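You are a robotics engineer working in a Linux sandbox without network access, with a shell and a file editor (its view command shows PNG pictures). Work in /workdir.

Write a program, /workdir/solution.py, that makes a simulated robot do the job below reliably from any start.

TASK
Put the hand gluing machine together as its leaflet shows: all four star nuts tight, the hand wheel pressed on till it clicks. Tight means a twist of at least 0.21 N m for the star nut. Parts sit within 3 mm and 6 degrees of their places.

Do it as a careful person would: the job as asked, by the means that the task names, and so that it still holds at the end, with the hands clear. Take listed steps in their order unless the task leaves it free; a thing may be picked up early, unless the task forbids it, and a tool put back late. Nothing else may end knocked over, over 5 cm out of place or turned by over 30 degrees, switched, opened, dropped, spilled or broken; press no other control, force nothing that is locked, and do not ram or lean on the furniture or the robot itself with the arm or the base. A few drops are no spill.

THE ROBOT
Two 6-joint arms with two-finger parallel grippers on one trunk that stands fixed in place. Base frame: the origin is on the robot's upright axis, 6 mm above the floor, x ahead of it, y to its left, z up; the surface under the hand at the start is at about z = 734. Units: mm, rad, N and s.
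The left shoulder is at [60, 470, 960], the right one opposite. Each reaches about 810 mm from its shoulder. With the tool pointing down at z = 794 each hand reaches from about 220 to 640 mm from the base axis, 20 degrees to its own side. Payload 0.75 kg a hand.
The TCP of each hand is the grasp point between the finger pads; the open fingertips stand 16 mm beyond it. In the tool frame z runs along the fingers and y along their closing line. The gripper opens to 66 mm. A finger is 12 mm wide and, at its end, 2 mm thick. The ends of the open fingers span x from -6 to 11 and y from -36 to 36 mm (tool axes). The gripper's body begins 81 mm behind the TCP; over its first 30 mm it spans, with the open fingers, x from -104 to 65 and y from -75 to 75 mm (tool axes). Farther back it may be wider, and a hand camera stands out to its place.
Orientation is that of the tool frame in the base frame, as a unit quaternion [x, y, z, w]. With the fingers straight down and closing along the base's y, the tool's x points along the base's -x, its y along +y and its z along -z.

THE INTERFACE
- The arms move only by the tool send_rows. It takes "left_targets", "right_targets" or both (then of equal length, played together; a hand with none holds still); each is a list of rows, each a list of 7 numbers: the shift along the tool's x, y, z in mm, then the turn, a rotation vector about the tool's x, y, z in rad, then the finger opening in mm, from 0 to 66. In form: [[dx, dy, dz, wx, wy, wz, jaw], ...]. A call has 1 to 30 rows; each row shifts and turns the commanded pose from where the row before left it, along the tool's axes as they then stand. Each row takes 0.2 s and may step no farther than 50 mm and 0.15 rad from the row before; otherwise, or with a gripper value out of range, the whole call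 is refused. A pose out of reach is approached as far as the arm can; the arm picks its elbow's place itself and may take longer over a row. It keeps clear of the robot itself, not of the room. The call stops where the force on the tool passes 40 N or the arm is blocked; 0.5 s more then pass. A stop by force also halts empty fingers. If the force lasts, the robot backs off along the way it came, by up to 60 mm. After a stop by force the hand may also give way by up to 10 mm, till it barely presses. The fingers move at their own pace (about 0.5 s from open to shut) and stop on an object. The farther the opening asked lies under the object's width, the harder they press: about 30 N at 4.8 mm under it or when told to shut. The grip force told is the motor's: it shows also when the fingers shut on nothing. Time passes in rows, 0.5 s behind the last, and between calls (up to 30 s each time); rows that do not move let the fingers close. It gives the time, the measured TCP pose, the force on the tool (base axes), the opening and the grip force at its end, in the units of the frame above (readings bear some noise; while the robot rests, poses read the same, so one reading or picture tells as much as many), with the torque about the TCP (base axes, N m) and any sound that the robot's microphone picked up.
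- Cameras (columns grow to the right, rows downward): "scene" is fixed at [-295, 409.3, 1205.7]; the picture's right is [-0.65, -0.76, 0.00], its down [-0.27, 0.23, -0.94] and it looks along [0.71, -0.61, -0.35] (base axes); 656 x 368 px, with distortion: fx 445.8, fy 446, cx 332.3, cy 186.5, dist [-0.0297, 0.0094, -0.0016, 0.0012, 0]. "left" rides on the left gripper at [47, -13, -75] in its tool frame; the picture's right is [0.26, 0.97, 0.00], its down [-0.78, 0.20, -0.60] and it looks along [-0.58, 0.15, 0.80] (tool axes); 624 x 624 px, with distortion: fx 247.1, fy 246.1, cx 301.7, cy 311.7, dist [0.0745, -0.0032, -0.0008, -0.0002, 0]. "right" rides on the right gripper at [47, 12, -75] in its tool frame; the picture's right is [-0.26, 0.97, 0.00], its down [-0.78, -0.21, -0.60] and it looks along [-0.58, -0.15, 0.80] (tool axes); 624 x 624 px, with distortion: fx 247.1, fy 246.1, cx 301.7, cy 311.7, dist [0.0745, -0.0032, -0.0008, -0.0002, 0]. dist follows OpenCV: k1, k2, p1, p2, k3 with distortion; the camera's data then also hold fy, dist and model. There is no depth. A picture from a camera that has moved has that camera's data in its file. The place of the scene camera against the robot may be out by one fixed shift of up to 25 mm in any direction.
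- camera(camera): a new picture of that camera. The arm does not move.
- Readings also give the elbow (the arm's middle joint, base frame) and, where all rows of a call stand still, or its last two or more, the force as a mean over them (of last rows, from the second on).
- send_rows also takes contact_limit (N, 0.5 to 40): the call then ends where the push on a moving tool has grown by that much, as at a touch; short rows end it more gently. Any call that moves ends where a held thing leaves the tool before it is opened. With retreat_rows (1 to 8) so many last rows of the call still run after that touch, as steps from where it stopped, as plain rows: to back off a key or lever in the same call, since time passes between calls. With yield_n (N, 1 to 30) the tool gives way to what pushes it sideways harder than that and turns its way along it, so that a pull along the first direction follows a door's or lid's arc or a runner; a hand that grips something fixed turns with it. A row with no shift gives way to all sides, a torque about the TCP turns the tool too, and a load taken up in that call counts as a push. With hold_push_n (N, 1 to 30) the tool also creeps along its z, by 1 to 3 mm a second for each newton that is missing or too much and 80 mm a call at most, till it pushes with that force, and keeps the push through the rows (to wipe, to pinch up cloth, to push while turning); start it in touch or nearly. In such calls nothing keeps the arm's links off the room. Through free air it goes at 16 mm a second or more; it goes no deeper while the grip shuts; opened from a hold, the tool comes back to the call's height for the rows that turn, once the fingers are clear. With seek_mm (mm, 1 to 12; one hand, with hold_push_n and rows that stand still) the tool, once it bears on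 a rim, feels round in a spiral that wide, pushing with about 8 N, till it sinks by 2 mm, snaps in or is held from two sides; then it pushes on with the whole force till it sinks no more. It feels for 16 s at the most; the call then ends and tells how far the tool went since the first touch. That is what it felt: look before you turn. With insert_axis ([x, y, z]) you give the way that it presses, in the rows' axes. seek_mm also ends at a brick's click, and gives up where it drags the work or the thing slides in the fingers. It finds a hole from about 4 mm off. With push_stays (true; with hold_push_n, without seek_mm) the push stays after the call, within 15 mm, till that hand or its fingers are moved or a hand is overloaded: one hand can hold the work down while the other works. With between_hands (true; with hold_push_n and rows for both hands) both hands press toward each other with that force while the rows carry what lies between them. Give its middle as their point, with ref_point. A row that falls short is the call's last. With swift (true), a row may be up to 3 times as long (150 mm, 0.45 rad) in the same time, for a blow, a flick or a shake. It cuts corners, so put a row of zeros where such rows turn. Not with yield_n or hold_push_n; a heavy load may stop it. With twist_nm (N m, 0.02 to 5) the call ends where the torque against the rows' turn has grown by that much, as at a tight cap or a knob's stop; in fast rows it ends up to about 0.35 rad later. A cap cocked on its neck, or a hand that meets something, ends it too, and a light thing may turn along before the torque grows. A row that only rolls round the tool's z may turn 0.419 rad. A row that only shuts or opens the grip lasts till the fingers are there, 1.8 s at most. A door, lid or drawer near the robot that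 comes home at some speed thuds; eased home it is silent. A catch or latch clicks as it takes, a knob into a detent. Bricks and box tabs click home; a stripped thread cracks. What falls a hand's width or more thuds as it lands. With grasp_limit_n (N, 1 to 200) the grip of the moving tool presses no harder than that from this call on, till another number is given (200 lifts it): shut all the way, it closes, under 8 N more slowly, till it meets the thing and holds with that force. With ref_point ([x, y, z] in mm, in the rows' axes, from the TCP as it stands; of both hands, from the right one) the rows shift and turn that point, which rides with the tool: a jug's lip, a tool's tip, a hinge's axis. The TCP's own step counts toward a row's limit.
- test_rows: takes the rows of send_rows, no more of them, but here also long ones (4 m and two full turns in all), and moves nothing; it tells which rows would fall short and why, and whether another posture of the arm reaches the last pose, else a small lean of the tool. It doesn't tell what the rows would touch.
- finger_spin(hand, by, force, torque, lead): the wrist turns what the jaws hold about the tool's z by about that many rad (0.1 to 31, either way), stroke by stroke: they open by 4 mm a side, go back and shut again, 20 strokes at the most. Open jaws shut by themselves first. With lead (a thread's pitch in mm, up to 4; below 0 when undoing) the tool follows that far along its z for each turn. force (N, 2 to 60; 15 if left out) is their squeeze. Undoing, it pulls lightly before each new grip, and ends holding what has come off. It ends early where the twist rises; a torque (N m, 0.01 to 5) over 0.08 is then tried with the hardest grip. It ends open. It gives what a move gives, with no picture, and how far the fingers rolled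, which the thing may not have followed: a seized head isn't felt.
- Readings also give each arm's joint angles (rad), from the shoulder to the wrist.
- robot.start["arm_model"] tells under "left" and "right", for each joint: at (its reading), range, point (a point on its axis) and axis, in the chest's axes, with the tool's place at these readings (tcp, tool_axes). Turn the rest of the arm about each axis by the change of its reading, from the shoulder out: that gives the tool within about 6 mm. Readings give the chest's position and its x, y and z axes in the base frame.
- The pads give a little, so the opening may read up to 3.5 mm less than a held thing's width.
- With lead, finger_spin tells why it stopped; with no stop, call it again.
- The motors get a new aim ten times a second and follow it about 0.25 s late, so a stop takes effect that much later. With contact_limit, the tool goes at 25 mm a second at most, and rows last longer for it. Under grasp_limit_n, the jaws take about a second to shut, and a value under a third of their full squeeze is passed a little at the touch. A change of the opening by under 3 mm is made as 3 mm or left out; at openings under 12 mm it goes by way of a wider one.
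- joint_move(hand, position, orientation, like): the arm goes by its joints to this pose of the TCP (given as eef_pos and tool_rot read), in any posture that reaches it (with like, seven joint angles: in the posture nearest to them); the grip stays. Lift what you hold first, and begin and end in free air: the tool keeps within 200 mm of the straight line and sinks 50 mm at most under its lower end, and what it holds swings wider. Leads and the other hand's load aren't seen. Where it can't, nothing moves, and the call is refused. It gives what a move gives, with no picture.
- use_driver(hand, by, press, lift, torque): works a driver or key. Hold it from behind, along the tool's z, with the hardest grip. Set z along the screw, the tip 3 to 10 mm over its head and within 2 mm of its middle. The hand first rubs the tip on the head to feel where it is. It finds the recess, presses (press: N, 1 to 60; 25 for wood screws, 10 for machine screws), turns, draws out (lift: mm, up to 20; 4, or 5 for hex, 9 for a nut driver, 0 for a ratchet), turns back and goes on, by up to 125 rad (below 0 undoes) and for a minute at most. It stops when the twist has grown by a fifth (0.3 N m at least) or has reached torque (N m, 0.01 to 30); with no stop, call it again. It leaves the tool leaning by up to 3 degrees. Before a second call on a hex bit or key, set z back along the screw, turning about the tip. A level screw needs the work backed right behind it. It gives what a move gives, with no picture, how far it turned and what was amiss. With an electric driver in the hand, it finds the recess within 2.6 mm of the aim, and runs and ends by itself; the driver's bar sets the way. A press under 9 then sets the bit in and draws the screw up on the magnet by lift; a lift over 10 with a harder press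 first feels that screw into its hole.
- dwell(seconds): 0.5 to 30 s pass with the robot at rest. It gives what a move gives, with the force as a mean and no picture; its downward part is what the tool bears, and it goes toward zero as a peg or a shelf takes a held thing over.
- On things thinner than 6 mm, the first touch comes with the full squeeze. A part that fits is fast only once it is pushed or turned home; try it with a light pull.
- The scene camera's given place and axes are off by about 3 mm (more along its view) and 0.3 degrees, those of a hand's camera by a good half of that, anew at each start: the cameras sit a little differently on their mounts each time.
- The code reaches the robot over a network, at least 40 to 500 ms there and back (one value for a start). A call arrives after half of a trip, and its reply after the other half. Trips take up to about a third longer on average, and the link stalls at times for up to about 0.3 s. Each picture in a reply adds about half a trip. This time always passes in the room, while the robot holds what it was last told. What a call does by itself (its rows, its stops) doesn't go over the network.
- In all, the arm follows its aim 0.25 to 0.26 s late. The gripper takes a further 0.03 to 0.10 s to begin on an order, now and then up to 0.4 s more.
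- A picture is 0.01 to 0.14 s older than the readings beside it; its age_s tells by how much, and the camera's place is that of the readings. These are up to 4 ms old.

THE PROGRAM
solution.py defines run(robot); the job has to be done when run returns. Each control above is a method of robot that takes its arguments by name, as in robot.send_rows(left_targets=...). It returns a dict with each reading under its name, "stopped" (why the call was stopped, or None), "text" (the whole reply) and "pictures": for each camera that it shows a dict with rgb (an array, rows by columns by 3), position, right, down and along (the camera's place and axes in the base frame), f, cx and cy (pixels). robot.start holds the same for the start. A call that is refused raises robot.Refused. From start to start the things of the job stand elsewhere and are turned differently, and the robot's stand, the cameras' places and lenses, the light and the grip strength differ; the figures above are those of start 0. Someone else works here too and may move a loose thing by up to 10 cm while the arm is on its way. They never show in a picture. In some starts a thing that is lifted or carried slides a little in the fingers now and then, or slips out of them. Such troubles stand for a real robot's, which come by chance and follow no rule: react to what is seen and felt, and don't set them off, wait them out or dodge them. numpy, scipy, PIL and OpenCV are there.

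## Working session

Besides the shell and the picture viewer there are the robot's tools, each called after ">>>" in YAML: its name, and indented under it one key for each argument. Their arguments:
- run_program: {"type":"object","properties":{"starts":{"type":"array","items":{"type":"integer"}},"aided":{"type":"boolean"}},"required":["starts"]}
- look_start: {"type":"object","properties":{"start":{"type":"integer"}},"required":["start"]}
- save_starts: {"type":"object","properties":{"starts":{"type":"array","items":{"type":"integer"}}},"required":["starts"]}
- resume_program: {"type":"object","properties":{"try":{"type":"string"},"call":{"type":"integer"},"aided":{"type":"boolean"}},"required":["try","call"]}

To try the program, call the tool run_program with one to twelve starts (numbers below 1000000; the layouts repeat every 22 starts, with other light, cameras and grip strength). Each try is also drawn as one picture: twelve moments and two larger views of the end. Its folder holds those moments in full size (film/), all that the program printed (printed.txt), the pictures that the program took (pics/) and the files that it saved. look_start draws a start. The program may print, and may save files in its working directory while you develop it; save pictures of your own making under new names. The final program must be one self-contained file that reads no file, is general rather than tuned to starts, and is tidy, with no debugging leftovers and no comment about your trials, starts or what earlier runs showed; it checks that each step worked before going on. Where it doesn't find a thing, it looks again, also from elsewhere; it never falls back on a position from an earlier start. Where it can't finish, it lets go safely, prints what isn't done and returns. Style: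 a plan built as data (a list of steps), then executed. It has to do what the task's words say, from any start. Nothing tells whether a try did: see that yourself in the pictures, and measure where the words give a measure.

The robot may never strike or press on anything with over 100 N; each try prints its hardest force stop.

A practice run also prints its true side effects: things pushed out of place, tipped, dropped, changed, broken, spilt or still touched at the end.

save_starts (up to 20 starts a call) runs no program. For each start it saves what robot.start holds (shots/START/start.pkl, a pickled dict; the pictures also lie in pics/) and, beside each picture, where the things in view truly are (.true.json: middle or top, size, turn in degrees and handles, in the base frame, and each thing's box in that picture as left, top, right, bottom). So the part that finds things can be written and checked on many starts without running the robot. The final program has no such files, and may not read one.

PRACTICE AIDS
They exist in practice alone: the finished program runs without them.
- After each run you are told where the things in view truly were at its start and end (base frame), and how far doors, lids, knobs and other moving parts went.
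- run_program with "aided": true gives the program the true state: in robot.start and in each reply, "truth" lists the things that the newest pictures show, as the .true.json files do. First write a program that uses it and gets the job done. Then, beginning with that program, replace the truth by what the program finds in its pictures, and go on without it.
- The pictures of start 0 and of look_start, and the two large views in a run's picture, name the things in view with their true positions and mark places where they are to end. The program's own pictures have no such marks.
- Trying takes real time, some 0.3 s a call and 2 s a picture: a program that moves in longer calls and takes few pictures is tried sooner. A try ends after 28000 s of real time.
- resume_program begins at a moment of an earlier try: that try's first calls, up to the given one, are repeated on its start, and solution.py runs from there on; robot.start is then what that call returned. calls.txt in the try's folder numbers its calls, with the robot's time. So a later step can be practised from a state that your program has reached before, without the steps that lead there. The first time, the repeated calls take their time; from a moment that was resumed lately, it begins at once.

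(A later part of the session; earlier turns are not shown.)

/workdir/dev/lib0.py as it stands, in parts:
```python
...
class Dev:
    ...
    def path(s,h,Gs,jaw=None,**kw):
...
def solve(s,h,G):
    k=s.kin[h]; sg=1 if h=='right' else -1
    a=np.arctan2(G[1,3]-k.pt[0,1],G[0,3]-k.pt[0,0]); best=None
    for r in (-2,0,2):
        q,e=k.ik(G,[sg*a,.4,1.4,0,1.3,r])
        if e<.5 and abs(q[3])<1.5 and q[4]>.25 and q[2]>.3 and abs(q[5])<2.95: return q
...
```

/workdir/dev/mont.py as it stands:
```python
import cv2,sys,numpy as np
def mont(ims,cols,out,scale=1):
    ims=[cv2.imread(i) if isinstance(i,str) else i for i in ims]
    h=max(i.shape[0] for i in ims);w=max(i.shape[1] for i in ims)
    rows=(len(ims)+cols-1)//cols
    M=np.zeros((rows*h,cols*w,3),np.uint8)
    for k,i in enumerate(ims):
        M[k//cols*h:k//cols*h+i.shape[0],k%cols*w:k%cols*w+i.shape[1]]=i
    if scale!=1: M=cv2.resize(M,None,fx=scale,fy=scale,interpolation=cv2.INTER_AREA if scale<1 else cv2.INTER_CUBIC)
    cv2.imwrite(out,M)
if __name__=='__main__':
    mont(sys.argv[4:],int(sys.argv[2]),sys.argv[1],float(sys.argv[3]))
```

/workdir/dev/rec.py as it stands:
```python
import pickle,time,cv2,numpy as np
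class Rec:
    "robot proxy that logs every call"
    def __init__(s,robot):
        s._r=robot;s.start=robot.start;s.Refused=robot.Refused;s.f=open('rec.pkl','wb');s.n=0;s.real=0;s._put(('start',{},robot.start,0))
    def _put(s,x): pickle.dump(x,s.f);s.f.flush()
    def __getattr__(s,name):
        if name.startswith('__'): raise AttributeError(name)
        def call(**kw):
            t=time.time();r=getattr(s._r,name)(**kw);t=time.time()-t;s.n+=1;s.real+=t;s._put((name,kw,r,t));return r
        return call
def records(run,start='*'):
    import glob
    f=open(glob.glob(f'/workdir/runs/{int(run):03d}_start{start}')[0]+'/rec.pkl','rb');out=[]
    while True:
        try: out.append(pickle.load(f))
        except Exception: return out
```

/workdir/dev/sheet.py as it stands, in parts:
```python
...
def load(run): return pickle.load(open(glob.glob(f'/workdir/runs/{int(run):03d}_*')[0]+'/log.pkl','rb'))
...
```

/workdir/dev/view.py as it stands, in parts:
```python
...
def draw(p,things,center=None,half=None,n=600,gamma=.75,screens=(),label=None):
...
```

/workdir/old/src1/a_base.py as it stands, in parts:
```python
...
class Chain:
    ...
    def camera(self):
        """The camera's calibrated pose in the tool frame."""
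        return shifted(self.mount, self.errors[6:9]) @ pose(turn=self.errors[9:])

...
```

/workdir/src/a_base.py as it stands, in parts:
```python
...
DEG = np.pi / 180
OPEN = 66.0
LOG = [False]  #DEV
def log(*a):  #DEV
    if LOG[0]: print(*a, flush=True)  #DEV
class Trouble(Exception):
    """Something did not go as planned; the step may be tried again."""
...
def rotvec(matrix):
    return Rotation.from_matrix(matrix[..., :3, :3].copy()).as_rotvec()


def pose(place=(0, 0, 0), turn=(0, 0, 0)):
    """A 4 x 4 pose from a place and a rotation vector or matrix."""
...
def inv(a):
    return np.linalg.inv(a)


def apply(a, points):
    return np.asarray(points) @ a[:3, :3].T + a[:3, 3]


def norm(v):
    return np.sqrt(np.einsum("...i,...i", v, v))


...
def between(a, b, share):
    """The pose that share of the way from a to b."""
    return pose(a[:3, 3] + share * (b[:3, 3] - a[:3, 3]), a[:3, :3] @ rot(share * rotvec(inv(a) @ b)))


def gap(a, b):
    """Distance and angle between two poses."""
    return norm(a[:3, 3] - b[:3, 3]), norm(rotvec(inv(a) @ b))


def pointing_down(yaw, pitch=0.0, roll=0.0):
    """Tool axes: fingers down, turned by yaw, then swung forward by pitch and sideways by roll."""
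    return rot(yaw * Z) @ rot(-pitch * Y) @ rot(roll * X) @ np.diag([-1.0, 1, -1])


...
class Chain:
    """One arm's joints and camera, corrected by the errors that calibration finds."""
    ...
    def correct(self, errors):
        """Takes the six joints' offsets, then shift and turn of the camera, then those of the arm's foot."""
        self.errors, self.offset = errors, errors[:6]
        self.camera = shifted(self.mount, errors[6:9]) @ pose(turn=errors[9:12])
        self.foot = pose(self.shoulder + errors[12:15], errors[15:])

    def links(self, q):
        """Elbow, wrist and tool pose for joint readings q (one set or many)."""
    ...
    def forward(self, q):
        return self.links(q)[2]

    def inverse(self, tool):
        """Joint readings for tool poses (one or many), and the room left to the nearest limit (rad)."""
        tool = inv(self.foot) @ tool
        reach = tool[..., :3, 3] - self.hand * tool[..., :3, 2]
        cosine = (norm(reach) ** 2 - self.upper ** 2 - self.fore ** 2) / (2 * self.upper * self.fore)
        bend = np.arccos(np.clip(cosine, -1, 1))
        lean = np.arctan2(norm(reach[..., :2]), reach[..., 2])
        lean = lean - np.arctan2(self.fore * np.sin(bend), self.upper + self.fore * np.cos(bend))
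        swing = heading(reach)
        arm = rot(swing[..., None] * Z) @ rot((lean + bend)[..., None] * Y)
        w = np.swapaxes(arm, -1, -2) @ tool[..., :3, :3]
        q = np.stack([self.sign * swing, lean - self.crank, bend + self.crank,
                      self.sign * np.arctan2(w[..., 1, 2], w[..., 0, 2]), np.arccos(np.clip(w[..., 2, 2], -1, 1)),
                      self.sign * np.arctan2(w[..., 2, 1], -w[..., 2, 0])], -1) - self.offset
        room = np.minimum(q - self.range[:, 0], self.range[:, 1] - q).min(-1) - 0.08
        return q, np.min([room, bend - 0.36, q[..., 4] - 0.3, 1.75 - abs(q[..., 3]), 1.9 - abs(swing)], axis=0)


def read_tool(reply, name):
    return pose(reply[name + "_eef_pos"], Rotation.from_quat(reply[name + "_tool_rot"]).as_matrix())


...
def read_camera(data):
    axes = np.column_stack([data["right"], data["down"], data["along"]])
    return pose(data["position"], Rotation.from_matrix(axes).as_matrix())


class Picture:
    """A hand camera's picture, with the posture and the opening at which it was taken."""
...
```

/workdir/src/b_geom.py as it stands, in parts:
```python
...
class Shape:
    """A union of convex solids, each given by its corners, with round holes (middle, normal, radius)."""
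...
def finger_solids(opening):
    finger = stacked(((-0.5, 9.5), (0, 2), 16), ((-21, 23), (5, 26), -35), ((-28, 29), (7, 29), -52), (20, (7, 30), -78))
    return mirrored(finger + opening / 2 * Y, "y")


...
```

```bash
cd /workdir && cat > src/c_arm.py <<'EOF'
from b_geom import *
# ---------------------------------------------------------------- moving an arm

class Arm:
    """Moves one arm along joint paths, leading each joint by what sag and friction make it trail."""

    def __init__(self, robot, name):
        self.robot, self.name = robot, name
        self.nominal, self.chain = Chain(robot.start, name), Chain(robot.start, name)
        self.aim, self.adrift = read_tool(robot.start, name), False
        self.opening = OPEN
        self.bias, self.way = np.zeros(6), np.zeros(6)
        self.read(robot.start)
        self.goal = self.angles

    def read(self, reply):
        self.reply = reply
        rough = np.array(reply[self.name + "_joint angles"])[Chain.JOINTS]
        tool, slopes = self.nominal.slopes(rough, np.zeros(3))
        weights = np.array([20, 20, 20, 1700, 1700, 1700])
        error = difference(read_tool(reply, self.name), tool) * weights
        self.angles = rough + np.linalg.lstsq(np.vstack([slopes * weights[:, None], 1700 * np.eye(6)]), np.r_[error, np.zeros(6)])[0]
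        self.tool = self.chain.forward(self.angles)
        self.width = reply[self.name + "_grip_width"]

    def picture(self):
        data = self.robot.camera(camera=self.name)["pictures"][self.name]
        angles = self.nominal.inverse(read_camera(data) @ inv(self.chain.mount))[0]
        return Picture(data, self.chain, angles, self.width)

    def lead(self, q):
        """How far the command has to lie ahead of posture q, given the ways that the joints last moved."""
        reach = norm((self.nominal.links(q)[1] - self.nominal.shoulder)[:2])
        sag = np.array([0, reach / 25 - 2.5, 1, 4, 2, -3])
        play = np.array([0.6, 3.5 + reach / 32, 6.5, 1.2, 1, 0.8])
        return 1e-3 * (self.way * play - sag) - self.bias

    def lose_aim(self):
        """After a call that left the commanded pose unknown, estimates it from where the arm stands."""
        self.goal, self.way, self.adrift = self.angles, np.zeros(6), True
        self.aim = self.nominal.forward(self.angles + self.lead(self.angles))

    def regain_aim(self):
        """In free air, makes the commanded pose known again."""
        if self.adrift:
            self.read(self.robot.joint_move(hand=self.name, position=self.aim[:3, 3].tolist(),
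                                            orientation=Rotation.from_matrix(self.aim[:3, :3]).as_quat().tolist(),
                                            like=list(self.reply[self.name + "_joint angles"])))
            self.goal, self.bias, self.adrift = self.angles, np.zeros(6), False

    def send(self, aims, rest=0, **options):
        """Sends the rows that take the commanded pose through the aims, and `rest` still ones."""
        poses = [self.aim]
        for aim in aims:
            last = poses[-1]
            change = abs(difference(inv(last) @ aim, np.eye(4)))
            rolls_only = change[:5].max() < 1e-6
            count = int(max(norm(change[:3]) / 48, norm(change[3:]) / (0.41 if rolls_only else 0.145))) + 1
            poses += [between(last, aim, (n + 1) / count) for n in range(count)]
        poses += poses[-1:] * rest
        rows = [[*difference(inv(a) @ b, np.eye(4)).round(7).tolist(), float(self.opening)] for a, b in zip(poses, poses[1:])]
        for first in range(0, len(rows), 30):
            self.read(self.robot.send_rows(**{self.name + "_targets": rows[first:first + 30]}, **options))
            if self.reply["stopped"]:
                self.lose_aim()
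                raise Trouble(f"the {self.name} arm was stopped: {self.reply['stopped']}")
        self.aim = poses[-1]

    def follow(self, path, free=True, rest=0, **options):
        """Goes through postures, a row each.  In free air it learns how far the joints end up off them."""
        aims = []
        for goal in path:
            self.way = np.clip(self.way + (goal - self.goal) / 6e-4, -1, 1)
            self.goal = goal
            aims.append(goal + self.lead(goal))
        self.send(self.nominal.forward(np.clip(aims, *self.nominal.range.T)), rest, **options)
        if free:
            self.bias = np.clip(self.bias + self.angles - self.goal, -0.05, 0.05)
            self.goal = self.angles

    def paced(self, postures, speed):
        """Rows along a chain of postures, easing in and out, at about `speed` mm a row at most."""
        postures = np.array(postures)
        tools = self.chain.forward(postures)
        turns = np.maximum(norm(rotvec(inv(tools[:-1]) @ tools[1:])), 0.7 * abs(np.diff(postures, axis=0)).max(1))
        lengths = np.r_[0, np.cumsum(np.maximum(norm(np.diff(tools[:, :3, 3], axis=0)), 280 * turns) + 1e-6)]
        count = int(lengths[-1] / speed + min(lengths[-1] / 6, 2)) + 1
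        rates = np.minimum(np.minimum(np.arange(count), np.arange(count)[::-1]) + 1, 3)
        marks = np.cumsum(rates) / rates.sum() * lengths[-1]
        return np.column_stack([np.interp(marks, lengths, column) for column in postures.T])

    def line(self, target, speed=15, **options):
        """Moves the tool straight to a pose."""
        start = self.chain.forward(self.goal)
        postures = self.chain.inverse(np.array([between(start, target, share) for share in np.linspace(0, 1, 8)]))[0]
        self.follow(self.paced(postures, speed), **options)

    def settle(self, target, point, tolerance, tries=6):
        """Nudges the joints till a point of the tool is where the target pose has it, within (x, y, z) mm.

        The shoulder and the elbow, which stick, are left alone where the other joints will do.
        """
        weights = 1 / np.r_[tolerance, [0.012 + 0.012 * min(tolerance)] * 3]
        for _ in range(tries):
            place, slopes = self.chain.slopes(self.angles, point)
            error = difference(target @ pose(point), place) * weights
            log("    settle", error / weights * [1, 1, 1, 1e3, 1e3, 1e3])  #DEV
            if norm(error[:3]) < 1 and norm(error[3:]) < 1.5:
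                break
            options = []
            for held in ([], [1], [2], [1, 2]):
                used = slopes * weights[:, None]
                used[:, held] = 0
                step = np.linalg.solve(used.T @ used + 400 * np.eye(6), used.T @ error)
                options.append((norm(used @ step - error) ** 2 + (step * self.way < 0)[1:3] @ [0.4, 0.2] - 0.03 * len(held), step))
            self.follow([self.angles + min(options, key=operator.itemgetter(0))[1]])

    def grip(self, opening, **options):
        self.opening = min(opening, OPEN)
        self.send([], 2, **options)
EOF
python - <<'EOF'
a=open('src/a_base.py').read()
a=a[:a.index("def gap(")]+'''def difference(a, b):
    """The shift and the turn that take pose b to pose a, in the axes that both are given in."""
    return np.concatenate([a[..., :3, 3] - b[:3, 3], rotvec(a[..., :3, :3] @ b[:3, :3].T)], -1)


'''+a[a.index("def pointing_down("):]
a=a.replace('''    def inverse(self, tool):''','''    def slopes(self, q, point):
        """The pose of a point of the tool, and how it shifts and turns with each joint."""
        place, *moved = self.forward(q + 1e-5 * np.eye(7, 6, -1)) @ pose(point)
        return place, difference(np.array(moved), place).T * 1e5

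    def inverse(self, tool):''')
open('src/a_base.py','w').write(a)
EOF
cat > solution.py <<'EOF'
import sys; sys.path[:0]=['/workdir/dev','/workdir/src']
from c_arm import *
from rec import *
np.set_printoptions(suppress=True,precision=1,linewidth=200)
def run(robot):
    robot=Rec(robot);LOG[0]=True
    L,R=A=[Arm(robot,h) for h in('left','right')]
    for a,e in zip(A,pickle.load(open('/workdir/dev/cal/2.pkl','rb'))[0]):a.chain.correct(e);a.read(robot.start)
    def go(a,G,rest=1):
        q=a.chain.inverse(G)[0] if G.ndim>1 else G;a.follow(a.paced(np.linspace(a.angles,q,20),38),rest=rest);print('go',(a.angles-q)*1e3,a.bias*1e3)
    go(L,pose([380,200,1040],pointing_down(-90*DEG,45*DEG)))
    for yaw,pitch in((0,0),(45,0),(90,0),(90,40),(135,0),(180,0),(-45,0),(-90,0)):
        G=pose([380,-20,1000],pointing_down(yaw*DEG,pitch*DEG))@pose(0*Z);go(R,G);R.settle(G,np.zeros(3),(.6,.6,1.2));L.picture()
        if yaw==45:R.grip(20)
    go(R,pose([420,-500,950],pointing_down(0)))
    for q1 in(1.0,1.1,1.15,1.17,1.19,1.2,1.21):
        q=np.array([-.25,q1,.75,0,.5,0]);go(R,q);print(R.tool[:3,3],R.reply['text'][:200] if not R.reply['text'].startswith('t:') else '')
    for q4,q3 in((.3,0),(.2,.3),(.12,.6),(.12,-.3),(.06,0),(.3,0)):
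        q=np.array([-.25,1.17,.75,q3,q4,0]);go(R,q)
    for q2 in(.55,.45,.4,.35,.3):
        q=np.array([-.25,1.05,q2,0,1.3,0]);go(R,q)
EOF
```

```text
(no output)
```

>>> run_program:
  starts: [2]
  aided: true

```text
start 2: the program ran to its end; ended at 106 s after 80 calls; force stops 0; side effects: none; picture: runs/015_start2/film.png
truly, at the start (base frame, mm): small glue trough middle [271.0, -253.0, 756.0], turned -100.0 degrees; steel glue roller middle [486.0, -395.0, 765.0], turned 94.0 degrees; rubber top roller middle [478.0, -467.0, 765.0], turned 94.0 degrees; bearing block middle [437.0, -115.0, 758.0], turned -88.0 degrees; bearing block middle [574.0, -135.0, 758.0], turned -112.0 degrees; pressure pad middle [358.0, 95.0, 752.0], turned 119.0 degrees; rubber spring middle [485.0, -86.0, 746.0], turned 158.0 degrees; bridge bar middle [541.0, 2.0, 743.0], turned 117.0 degrees; bearing block middle [557.0, -83.0, 758.0], turned -81.0 degrees; bearing block middle [444.0, -5.0, 758.0], turned -75.0 degrees; pressure pad middle [373.0, -118.0, 752.0], turned 156.0 degrees; rubber spring middle [578.0, -313.0, 746.0], turned -14.0 degrees; bridge bar middle [548.0, 123.0, 743.0], turned 134.0 degrees; feed plate middle [303.0, -3.0, 759.0], turned -1.0 degrees; stripper comb middle [505.0, -591.0, 759.0], turned -6.0 degrees; star nut middle [523.0, -277.0, 747.0], turned 55.0 degrees
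truly, at the end (base frame, mm): small glue trough middle [271.0, -253.0, 756.0], turned -100.0 degrees; steel glue roller middle [486.0, -395.0, 765.0], turned 94.0 degrees; rubber top roller middle [478.0, -467.0, 765.0], turned 94.0 degrees; bearing block middle [437.0, -115.0, 758.0], turned -88.0 degrees; bearing block middle [574.0, -135.0, 758.0], turned -112.0 degrees; pressure pad middle [358.0, 95.0, 752.0], turned 119.0 degrees; rubber spring middle [485.0, -86.0, 746.0], turned 158.0 degrees; bridge bar middle [541.0, 2.0, 743.0], turned 117.0 degrees; bearing block middle [557.0, -83.0, 758.0], turned -81.0 degrees; bearing block middle [444.0, -5.0, 758.0], turned -75.0 degrees; pressure pad middle [373.0, -118.0, 752.0], turned 156.0 degrees; rubber spring middle [578.0, -313.0, 746.0], turned -14.0 degrees; bridge bar middle [548.0, 123.0, 743.0], turned 134.0 degrees; feed plate middle [303.0, -3.0, 759.0], turned -1.0 degrees; stripper comb middle [505.0, -591.0, 759.0], turned -6.0 degrees; star nut middle [523.0, -277.0, 747.0], turned 55.0 degrees
 settle [  0.2   1.1  -0.8 -11.   10.3   3.4]
    settle [  0.7   0.6  -0.8 -12.6   8.5   0.4]
    settle [  0.7   0.6  -0.9 -12.8   8.6   0.4]
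    settle [  0.1  -0.   -0.8 -16.1  11.5  -0.6]
go [  1.9  21.4 -38.9  -1.1  11.    1.3] [  2.2  28.1 -50.   -9.4  34.7   5.1]
    settle [-1.  -2.9  0.7 -4.7  4.6 -0.3]
    settle [ -0.9  -3.4  -5.1 -12.9   6.6   0.2]
    settle [ -2.4  -3.4 -14.1 -24.3  19.9   1.4]
    settle [ -1.2  -1.9 -13.5 -17.3   8.7   0. ]
    settle [ -1.6  -2.3 -15.3 -21.1  14.3  -1.7]
    settle [ -1.9  -2.3 -15.  -21.1  14.4  -1.5]
go [  0.  -37.9   3.7  -5.8 -23.6  -0.2] [  2.   12.1 -46.3 -10.4  26.4   3.4]
    settle [ -2.3  -1.3 -20.  -43.9  38.2   1.5]
    settle [-0.4 -1.2  3.9  6.3 -8.4  1.6]
    settle [ -3.1  -4.  -17.3 -34.3  25.1   2.9]
    settle [-2.9 -3.5  4.3  3.7 -1.9 -2.8]
    settle [  0.9   0.8 -17.5 -13.7   6.6  -3.1]
    settle [ -0.7  -1.2  -6.  -11.4   5.   -1.5]
go [ -2.8  -1.2  25.   21.8 -13.9  -9.7] [-3.2  1.7  5.  13.9 -3.5 -6.3]
go [ 3.5 -6.7  9.8  5.   8.9 -0.5] [ 0.3 -5.  14.8 18.9  5.4 -6.8]
[ 774.6 -641.7  895.6] 
go [ -0.7  12.4 -20.8   3.3  -2.4  -4. ] [ -0.4   7.4  -6.   22.2   3.  -10.8]
[ 769.5 -643.9  823.5] 
go [  2.4 -17.3  26.  -13.9  -9.4  19.5] [ 1.9 -9.9 20.   8.2 -6.5  8.7]
[ 757.2 -640.4  789.8] 
go [  2.2  12.4 -17.6   3.9   5.8  -2.4] [ 4.1  2.5  2.4 12.2 -0.7  6.3]
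[ 757.1 -638.9  770.2] 
go [ -0.2  -5.6   9.4   9.6  -5.4 -11.6] [ 3.9 -3.1 11.8 21.8 -6.1 -5.3]
[ 751.4 -638.7  759.1] 
go [ 1.8 -7.5 -1.8 -8.1  2.5  8.1] [  5.8 -10.6  10.   13.7  -3.7   2.8]
[ 751.5 -639.   757. ] 
go [  0.4 -15.3  -5.5   1.5   3.3   1.5] [  6.2 -25.9   4.5  15.2  -0.4   4.4]
[ 751.8 -639.2  756.8] 
go [ -3.6  25.7  -5.7  16.8   8.1 -24.3] [  2.5  -0.2  -1.3  32.    7.7 -19.9]
go [-1.9  7.1 14.2 -6.2 -3.2  3.8] [  0.7   6.9  12.9  25.9   4.6 -16.1]
go [  1.7  -0.3  -4.2 -28.   -1.8  37.1] [ 2.4  6.6  8.7 -2.1  2.8 21. ]
go [  2.1   0.5   4.5  24.6  -3.  -27.4] [ 4.5  7.  13.2 22.5 -0.2 -6.4]
go [ -0.2  -2.1  -1.7 -22.6   2.5  21.3] [ 4.3  4.9 11.5 -0.1  2.3 14.9]
go [ -0.3  -3.9   3.9  20.8 -10.  -21. ] [ 4.   1.  15.4 20.7 -7.7 -6. ]
go [ -3.  -21.1  43.8 -10.1 -25.9   9.2] [  1.  -20.   50.   10.5 -33.7   3.2]
go [ -3.4  26.4 -57.4  -0.   39.5   0.4] [-2.4  6.4 -7.4 10.5  5.9  3.6]
go [-1.5 10.  -1.5  1.8  4.  -1.2] [-3.9 16.4 -8.9 12.4  9.8  2.4]
go [  0.    0.4 -15.3  -0.2   6.2  -0.5] [ -3.9  16.8 -24.2  12.1  16.    1.9]
go [ -0.8 -36.1  64.2   2.2 -39.2   0.7] [ -4.7 -19.3  40.   14.3 -23.2   2.6]
```

```bash
cd /workdir/dev; head -30 ../runs/015_start2/printed.txt; cat > t14.py <<'EOF'
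from surv import *
from view import *
from c_arm import Arm
R=records(15,2)
class Rb:start=R[0][2]
L,A=arms=[Arm(Rb,h) for h in('left','right')]
for a,e in zip(arms,pickle.load(open('/workdir/dev/cal/2.pkl','rb'))[0]):a.chain.correct(e)
ims=[];PP=[]
for n,k,r,t in R:
    if n=='camera':
        d=r['pictures']['left'];p=Picture(d,L.chain,L.nominal.inverse(read_camera(d)@inv(L.chain.mount))[0],66);PP.append((p,A.tool,A.width))
        ims.append(draw(p,[(Shape(finger_solids(A.width)+BODY),A.tool)],center=apply(A.tool,[-10,0,-60]),half=125,n=490,gamma=.5))
    else:A.read(r)
mont(ims,4,'/tmp/a.png')
EOF
python t14.py
```

```text
go [-6.  -8.4  0.9  1.   9.8 -2.3] [-6.  -8.4  0.9  1.   9.8 -2.3]
go [  3.3 -17.   22.4  -5.6 -11.6   8. ] [  3.3 -17.   22.4  -5.6 -11.6   8. ]
    settle [ 1.2  0.3 -2.9 -2.   8.   6.2]
    settle [ 0.  -2.4 -0.6 -5.   5.9 -1.6]
    settle [-0.8 -0.7  1.9 -0.5 -2.1 -0.5]
    settle [-0.4  0.7  0.4  5.  -2.7 -0.1]
    settle [-0.8  1.1 -1.7  4.2  0.   0.5]
    settle [-0.4 -0.1 -1.7 -1.3 -0.7 -0.4]
go [ -0.2  10.1 -15.8  -4.5  18.8   5.3] [  0.2   9.3 -32.4  -9.4  20.3   7.6]
    settle [ 0.1  1.8  1.  13.2 -4.   6.9]
    settle [ 0.3 -0.1  1.   4.4 -4.4 -1.7]
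    settle [-0.4 -0.5 -1.1 -1.1 -0.6 -1.4]
    settle [ 0.3  0.  -8.8 -7.7  3.8 -1.3]
    settle [-0.9 -2.1 -1.5 -7.8  5.9 -1.9]
    settle [ 0.6 -0.2  1.1  2.  -0.4 -2.2]
go [-1.   5.7 -7.8  3.  -3.   2.8] [  1.6   8.  -29.8  -4.7  10.2   5.1]
    settle [-1.  -1.4  0.9 -5.8  0.6  2.9]
    settle [-0.2 -0.4 -0.4 -0.1 -3.   3.1]
go [  0.6 -13.   37.7  -3.9 -12.4  -3.4] [ 1.4  1.7 -6.2 -6.4  4.9  4.2]
    settle [ 4.1  5.6  7.  14.2 -4.2  2.8]
    settle [1.6 2.4 0.1 0.9 6.9 3.2]
    settle [-1.7 -1.  -3.  -7.4  9.6  7.1]
    settle [-0.4 -0.7 -1.5 -5.5  0.4 -2.4]
    settle [-0.2 -0.4 -1.1 -3.3  0.5 -4.3]
    settle [ 0.6  0.8  1.7  8.8 -7.5 -4.8]
go [ -1.3  17.4 -34.8  -0.3  18.4   3.9] [ -0.9  12.9 -41.4  -4.6  18.    6.8]
    settle [-1.1 -0.3 -0.4  1.  -0.3  5.3]
    settle [-1.   0.1 -0.1  7.8 -3.3  2.3]
    settle [-1.3 -2.5 -2.1 -1.   2.6 -2. ]
    settle [ -2.1  -3.6 -16.1 -27.4  21.4  -2.3]
```

View /tmp/a.png

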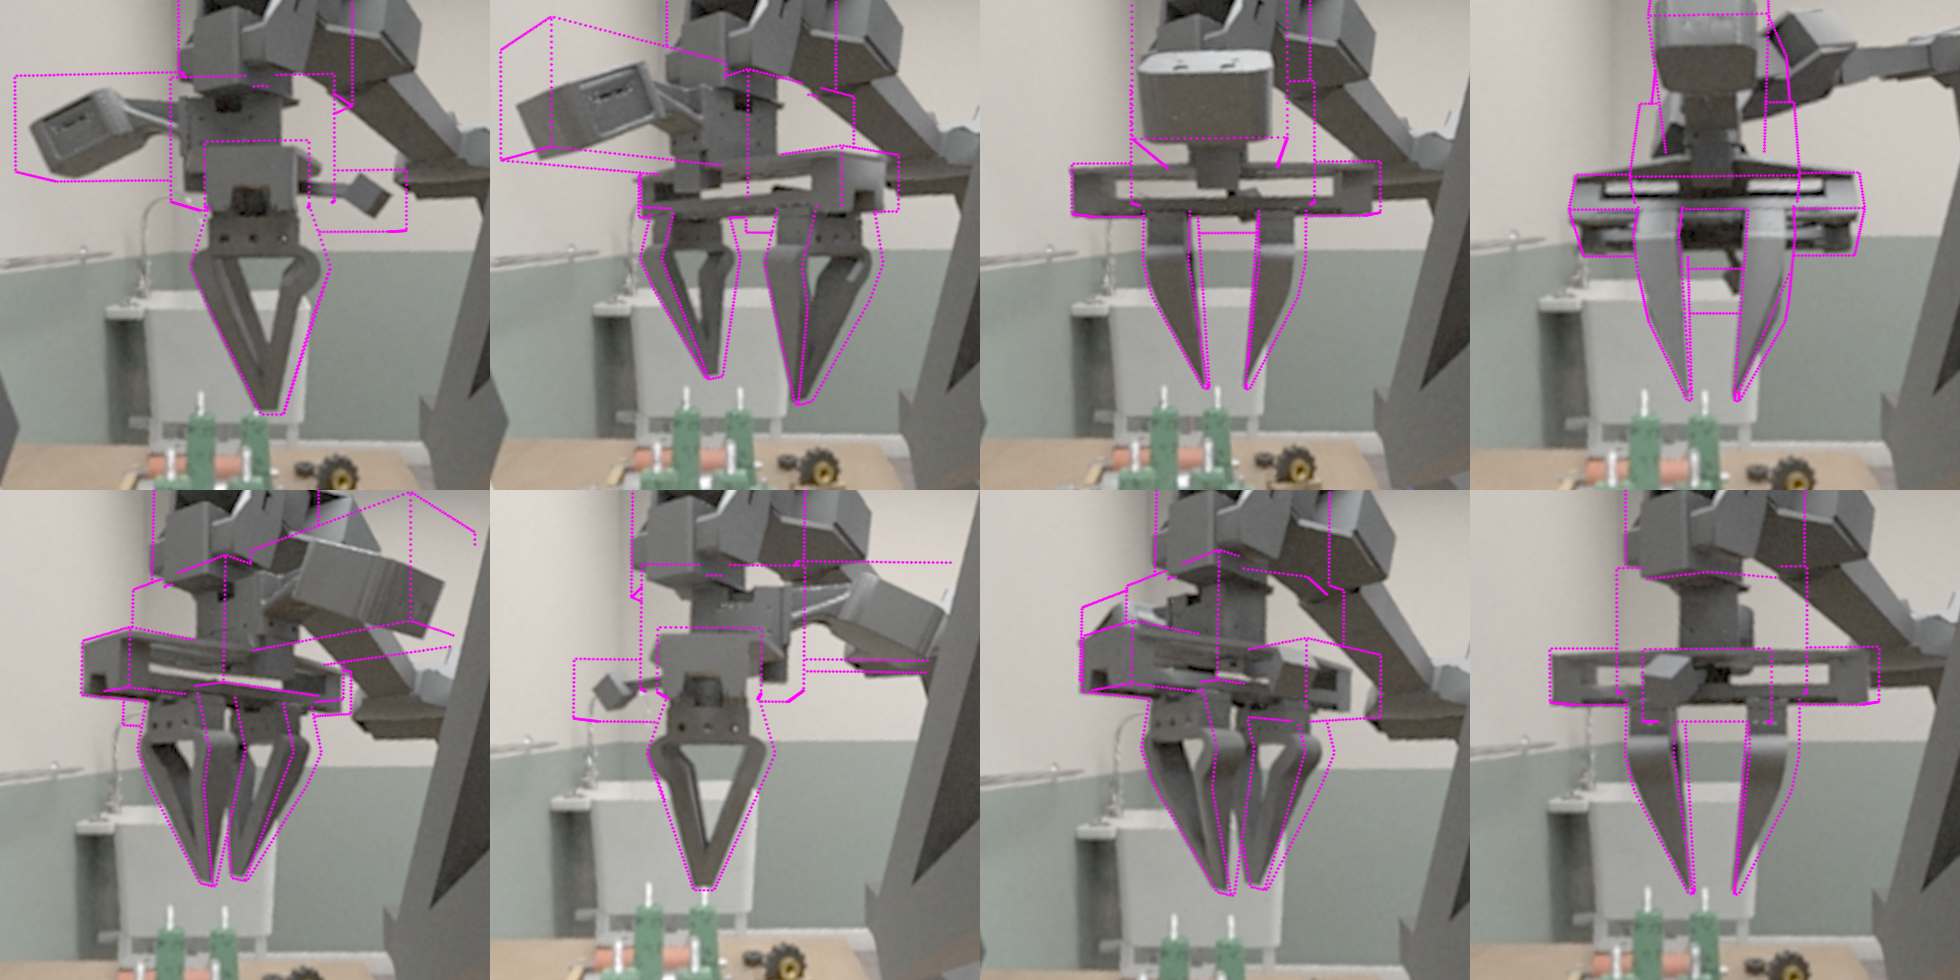

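```bash
cd /workdir && ls -la . src dev runs | head -120 && wc -l src/*.py
```

```text
.:
total 40
drwxr-xr-x  9 agent agent 4096 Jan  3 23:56 .
drwxr-xr-x 22 root  root  4096 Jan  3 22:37 ..
drwxr-xr-x  4 agent agent 4096 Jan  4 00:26 dev
drwxr-xr-x  4 agent agent 4096 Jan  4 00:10 old
drwxr-xr-x  2 agent agent 4096 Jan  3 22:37 pics
drwxr-xr-x 35 agent agent 4096 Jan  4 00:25 runs
drwxr-xr-x 27 agent agent 4096 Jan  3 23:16 shots
-rw-r--r--  1 agent agent 1286 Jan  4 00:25 solution.py
drwxr-xr-x  3 agent agent 4096 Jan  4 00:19 src
drwxr-xr-x  3 agent agent 4096 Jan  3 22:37 start0

dev:
total 5912
drwxr-xr-x 4 agent agent    4096 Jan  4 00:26 .
drwxr-xr-x 9 agent agent    4096 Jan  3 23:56 ..
drwxr-xr-x 2 agent agent    4096 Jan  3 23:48 __pycache__
-rw-r--r-- 1 agent agent     929 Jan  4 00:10 bench.py
drwxr-xr-x 2 agent agent    4096 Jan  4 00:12 cal
-rw-r--r-- 1 agent agent     388 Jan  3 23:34 cal2.pkl
-rw-r--r-- 1 agent agent    1455 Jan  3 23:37 cal2.py
-rw-r--r-- 1 agent agent    1033 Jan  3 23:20 cam.py
-rw-r--r-- 1 agent agent    3665 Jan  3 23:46 design.py
-rw-r--r-- 1 agent agent     256 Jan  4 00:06 det.py
-rw-r--r-- 1 agent agent  344751 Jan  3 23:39 frame2.pkl
-rw-r--r-- 1 agent agent    1695 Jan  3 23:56 gt.py
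-rw-r--r-- 1 agent agent    2073 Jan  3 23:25 kfit.py
-rw-r--r-- 1 agent agent    1161 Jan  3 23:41 lagfit.py
-rw-r--r-- 1 agent agent 3563690 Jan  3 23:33 leaflet.png
-rw-r--r-- 1 agent agent    5557 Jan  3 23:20 lib0.py
-rw-r--r-- 1 agent agent    1273 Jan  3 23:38 m1.py
-rw-r--r-- 1 agent agent    3812 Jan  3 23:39 m2.py
-rw-r--r-- 1 agent agent    3571 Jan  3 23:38 mfit.py
-rw-r--r-- 1 agent agent     606 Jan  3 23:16 mont.py
-rw-r--r-- 1 agent agent    1303 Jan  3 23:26 ortho.py
-rw-r--r-- 1 agent agent     265 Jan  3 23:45 plat.py
-rw-r--r-- 1 agent agent   16224 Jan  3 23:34 poses2_0.pkl
-rw-r--r-- 1 agent agent   16224 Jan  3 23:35 poses2_1.pkl
-rw-r--r-- 1 agent agent   16224 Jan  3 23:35 poses2_2.pkl
-rw-r--r-- 1 agent agent   16224 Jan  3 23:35 poses2_4.pkl
-rw-r--r-- 1 agent agent   16224 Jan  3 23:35 poses2_7.pkl
-rw-r--r-- 1 agent agent     782 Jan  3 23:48 rec.py
-rw-r--r-- 1 agent agent 1871664 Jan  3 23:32 s2.pkl
-rw-r--r-- 1 agent agent    5209 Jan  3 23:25 sfm.py
-rw-r--r-- 1 agent agent     506 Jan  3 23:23 sheet.py
-rw-r--r-- 1 agent agent    1288 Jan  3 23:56 surv.py
-rw-r--r-- 1 agent agent     818 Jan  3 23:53 t1.py
-rw-r--r-- 1 agent agent     796 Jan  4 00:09 t10.py
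-rw-r--r-- 1 agent agent     387 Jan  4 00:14 t11.py
-rw-r--r-- 1 agent agent    1479 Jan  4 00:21 t12.py
-rw-r--r-- 1 agent agent    1491 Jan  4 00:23 t13.py
-rw-r--r-- 1 agent agent     605 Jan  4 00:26 t14.py
-rw-r--r-- 1 agent agent    2545 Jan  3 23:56 t2.py
-rw-r--r-- 1 agent agent     130 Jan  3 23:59 t3.py
-rw-r--r-- 1 agent agent     353 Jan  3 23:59 t4.py
-rw-r--r-- 1 agent agent    1682 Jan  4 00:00 t5.py
-rw-r--r-- 1 agent agent    1055 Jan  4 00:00 t6.py
-rw-r--r-- 1 agent agent    1110 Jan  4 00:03 t7.py
-rw-r--r-- 1 agent agent    2733 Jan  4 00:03 t8.py
-rw-r--r-- 1 agent agent     637 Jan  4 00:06 t9.py
-rw-r--r-- 1 agent agent    2912 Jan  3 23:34 tcal.py
-rw-r--r-- 1 agent agent    2213 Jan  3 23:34 tcal2.py
-rw-r--r-- 1 agent agent     799 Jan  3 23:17 truths.py
-rw-r--r-- 1 agent agent    1144 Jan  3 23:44 tservo.py
-rw-r--r-- 1 agent agent    2677 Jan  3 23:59 view.py

runs:
total 140
drwxr-xr-x 35 agent agent 4096 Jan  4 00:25 .
drwxr-xr-x  9 agent agent 4096 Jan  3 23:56 ..
drwxr-xr-x  3 agent agent 4096 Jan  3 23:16 003_start1
drwxr-xr-x  4 agent agent 4096 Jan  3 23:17 004_start0
drwxr-xr-x  4 agent agent 4096 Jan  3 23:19 005_start0
drwxr-xr-x  4 agent agent 4096 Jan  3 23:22 006_start2
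drwxr-xr-x  4 agent agent 4096 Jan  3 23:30 007_start2
drwxr-xr-x  4 agent agent 4096 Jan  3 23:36 008_start2
drwxr-xr-x  4 agent agent 4096 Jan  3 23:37 009_start2
drwxr-xr-x  4 agent agent 4096 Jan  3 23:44 010_start2
drwxr-xr-x  4 agent agent 4096 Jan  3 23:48 011_start18
drwxr-xr-x  4 agent agent 4096 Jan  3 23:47 011_start2
drwxr-xr-x  4 agent agent 4096 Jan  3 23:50 012_start0
drwxr-xr-x  4 agent agent 4096 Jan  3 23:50 012_start1
drwxr-xr-x  4 agent agent 4096 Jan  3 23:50 012_start10
drwxr-xr-x  4 agent agent 4096 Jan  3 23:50 012_start3
drwxr-xr-x  4 agent agent 4096 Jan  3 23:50 012_start4
drwxr-xr-x  4 agent agent 4096 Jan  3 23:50 012_start5
drwxr-xr-x  4 agent agent 4096 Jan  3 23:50 012_start6
drwxr-xr-x  4 agent agent 4096 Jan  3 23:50 012_start7
drwxr-xr-x  4 agent agent 4096 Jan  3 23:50 012_start8
drwxr-xr-x  4 agent agent 4096 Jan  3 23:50 012_start9
drwxr-xr-x  4 agent agent 4096 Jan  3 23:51 013_start11
drwxr-xr-x  4 agent agent 4096 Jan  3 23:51 013_start12
drwxr-xr-x  4 agent agent 4096 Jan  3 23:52 013_start13
drwxr-xr-x  4 agent agent 4096 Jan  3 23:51 013_start14
drwxr-xr-x  4 agent agent 4096 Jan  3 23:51 013_start15
drwxr-xr-x  4 agent agent 4096 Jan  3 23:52 013_start16
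drwxr-xr-x  4 agent agent 4096 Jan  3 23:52 013_start17
drwxr-xr-x  4 agent agent 4096 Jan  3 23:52 013_start19
drwxr-xr-x  4 agent agent 4096 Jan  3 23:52 013_start20
drwxr-xr-x  4 agent agent 4096 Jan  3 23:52 013_start21
drwxr-xr-x  4 agent agent 4096 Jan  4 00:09 014_start2
drwxr-xr-x  4 agent agent 4096 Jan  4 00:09 014_start5
drwxr-xr-x  4 agent agent 4096 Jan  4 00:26 015_start2

src:
total 80
drwxr-xr-x 3 agent agent  4096 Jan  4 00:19 .
drwxr-xr-x 9 agent agent  4096 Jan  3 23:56 ..
drwxr-xr-x 2 agent agent  4096 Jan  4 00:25 __pycache__
-rw-r--r-- 1 agent agent  8889 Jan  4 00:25 a_base.py
-rw-r--r-- 1 agent agent 10539 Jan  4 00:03 b_geom.py
-rw-r--r-- 1 agent agent  6557 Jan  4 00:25 c_arm.py
-rw-r--r-- 1 agent agent  3965 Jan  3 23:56 d_calib.py
-rw-r--r-- 1 agent agent  8902 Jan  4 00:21 e_models.py
-rw-r--r-- 1 agent agent 10553 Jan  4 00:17 f_find.py
-rw-r--r-- 1 agent agent  7367 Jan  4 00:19 g_plan.py
  215 src/a_base.py
  209 src/b_geom.py
  120 src/c_arm.py
   74 src/d_calib.py
  149 src/e_models.py
  209 src/f_find.py
  139 src/g_plan.py
 1115 total
```

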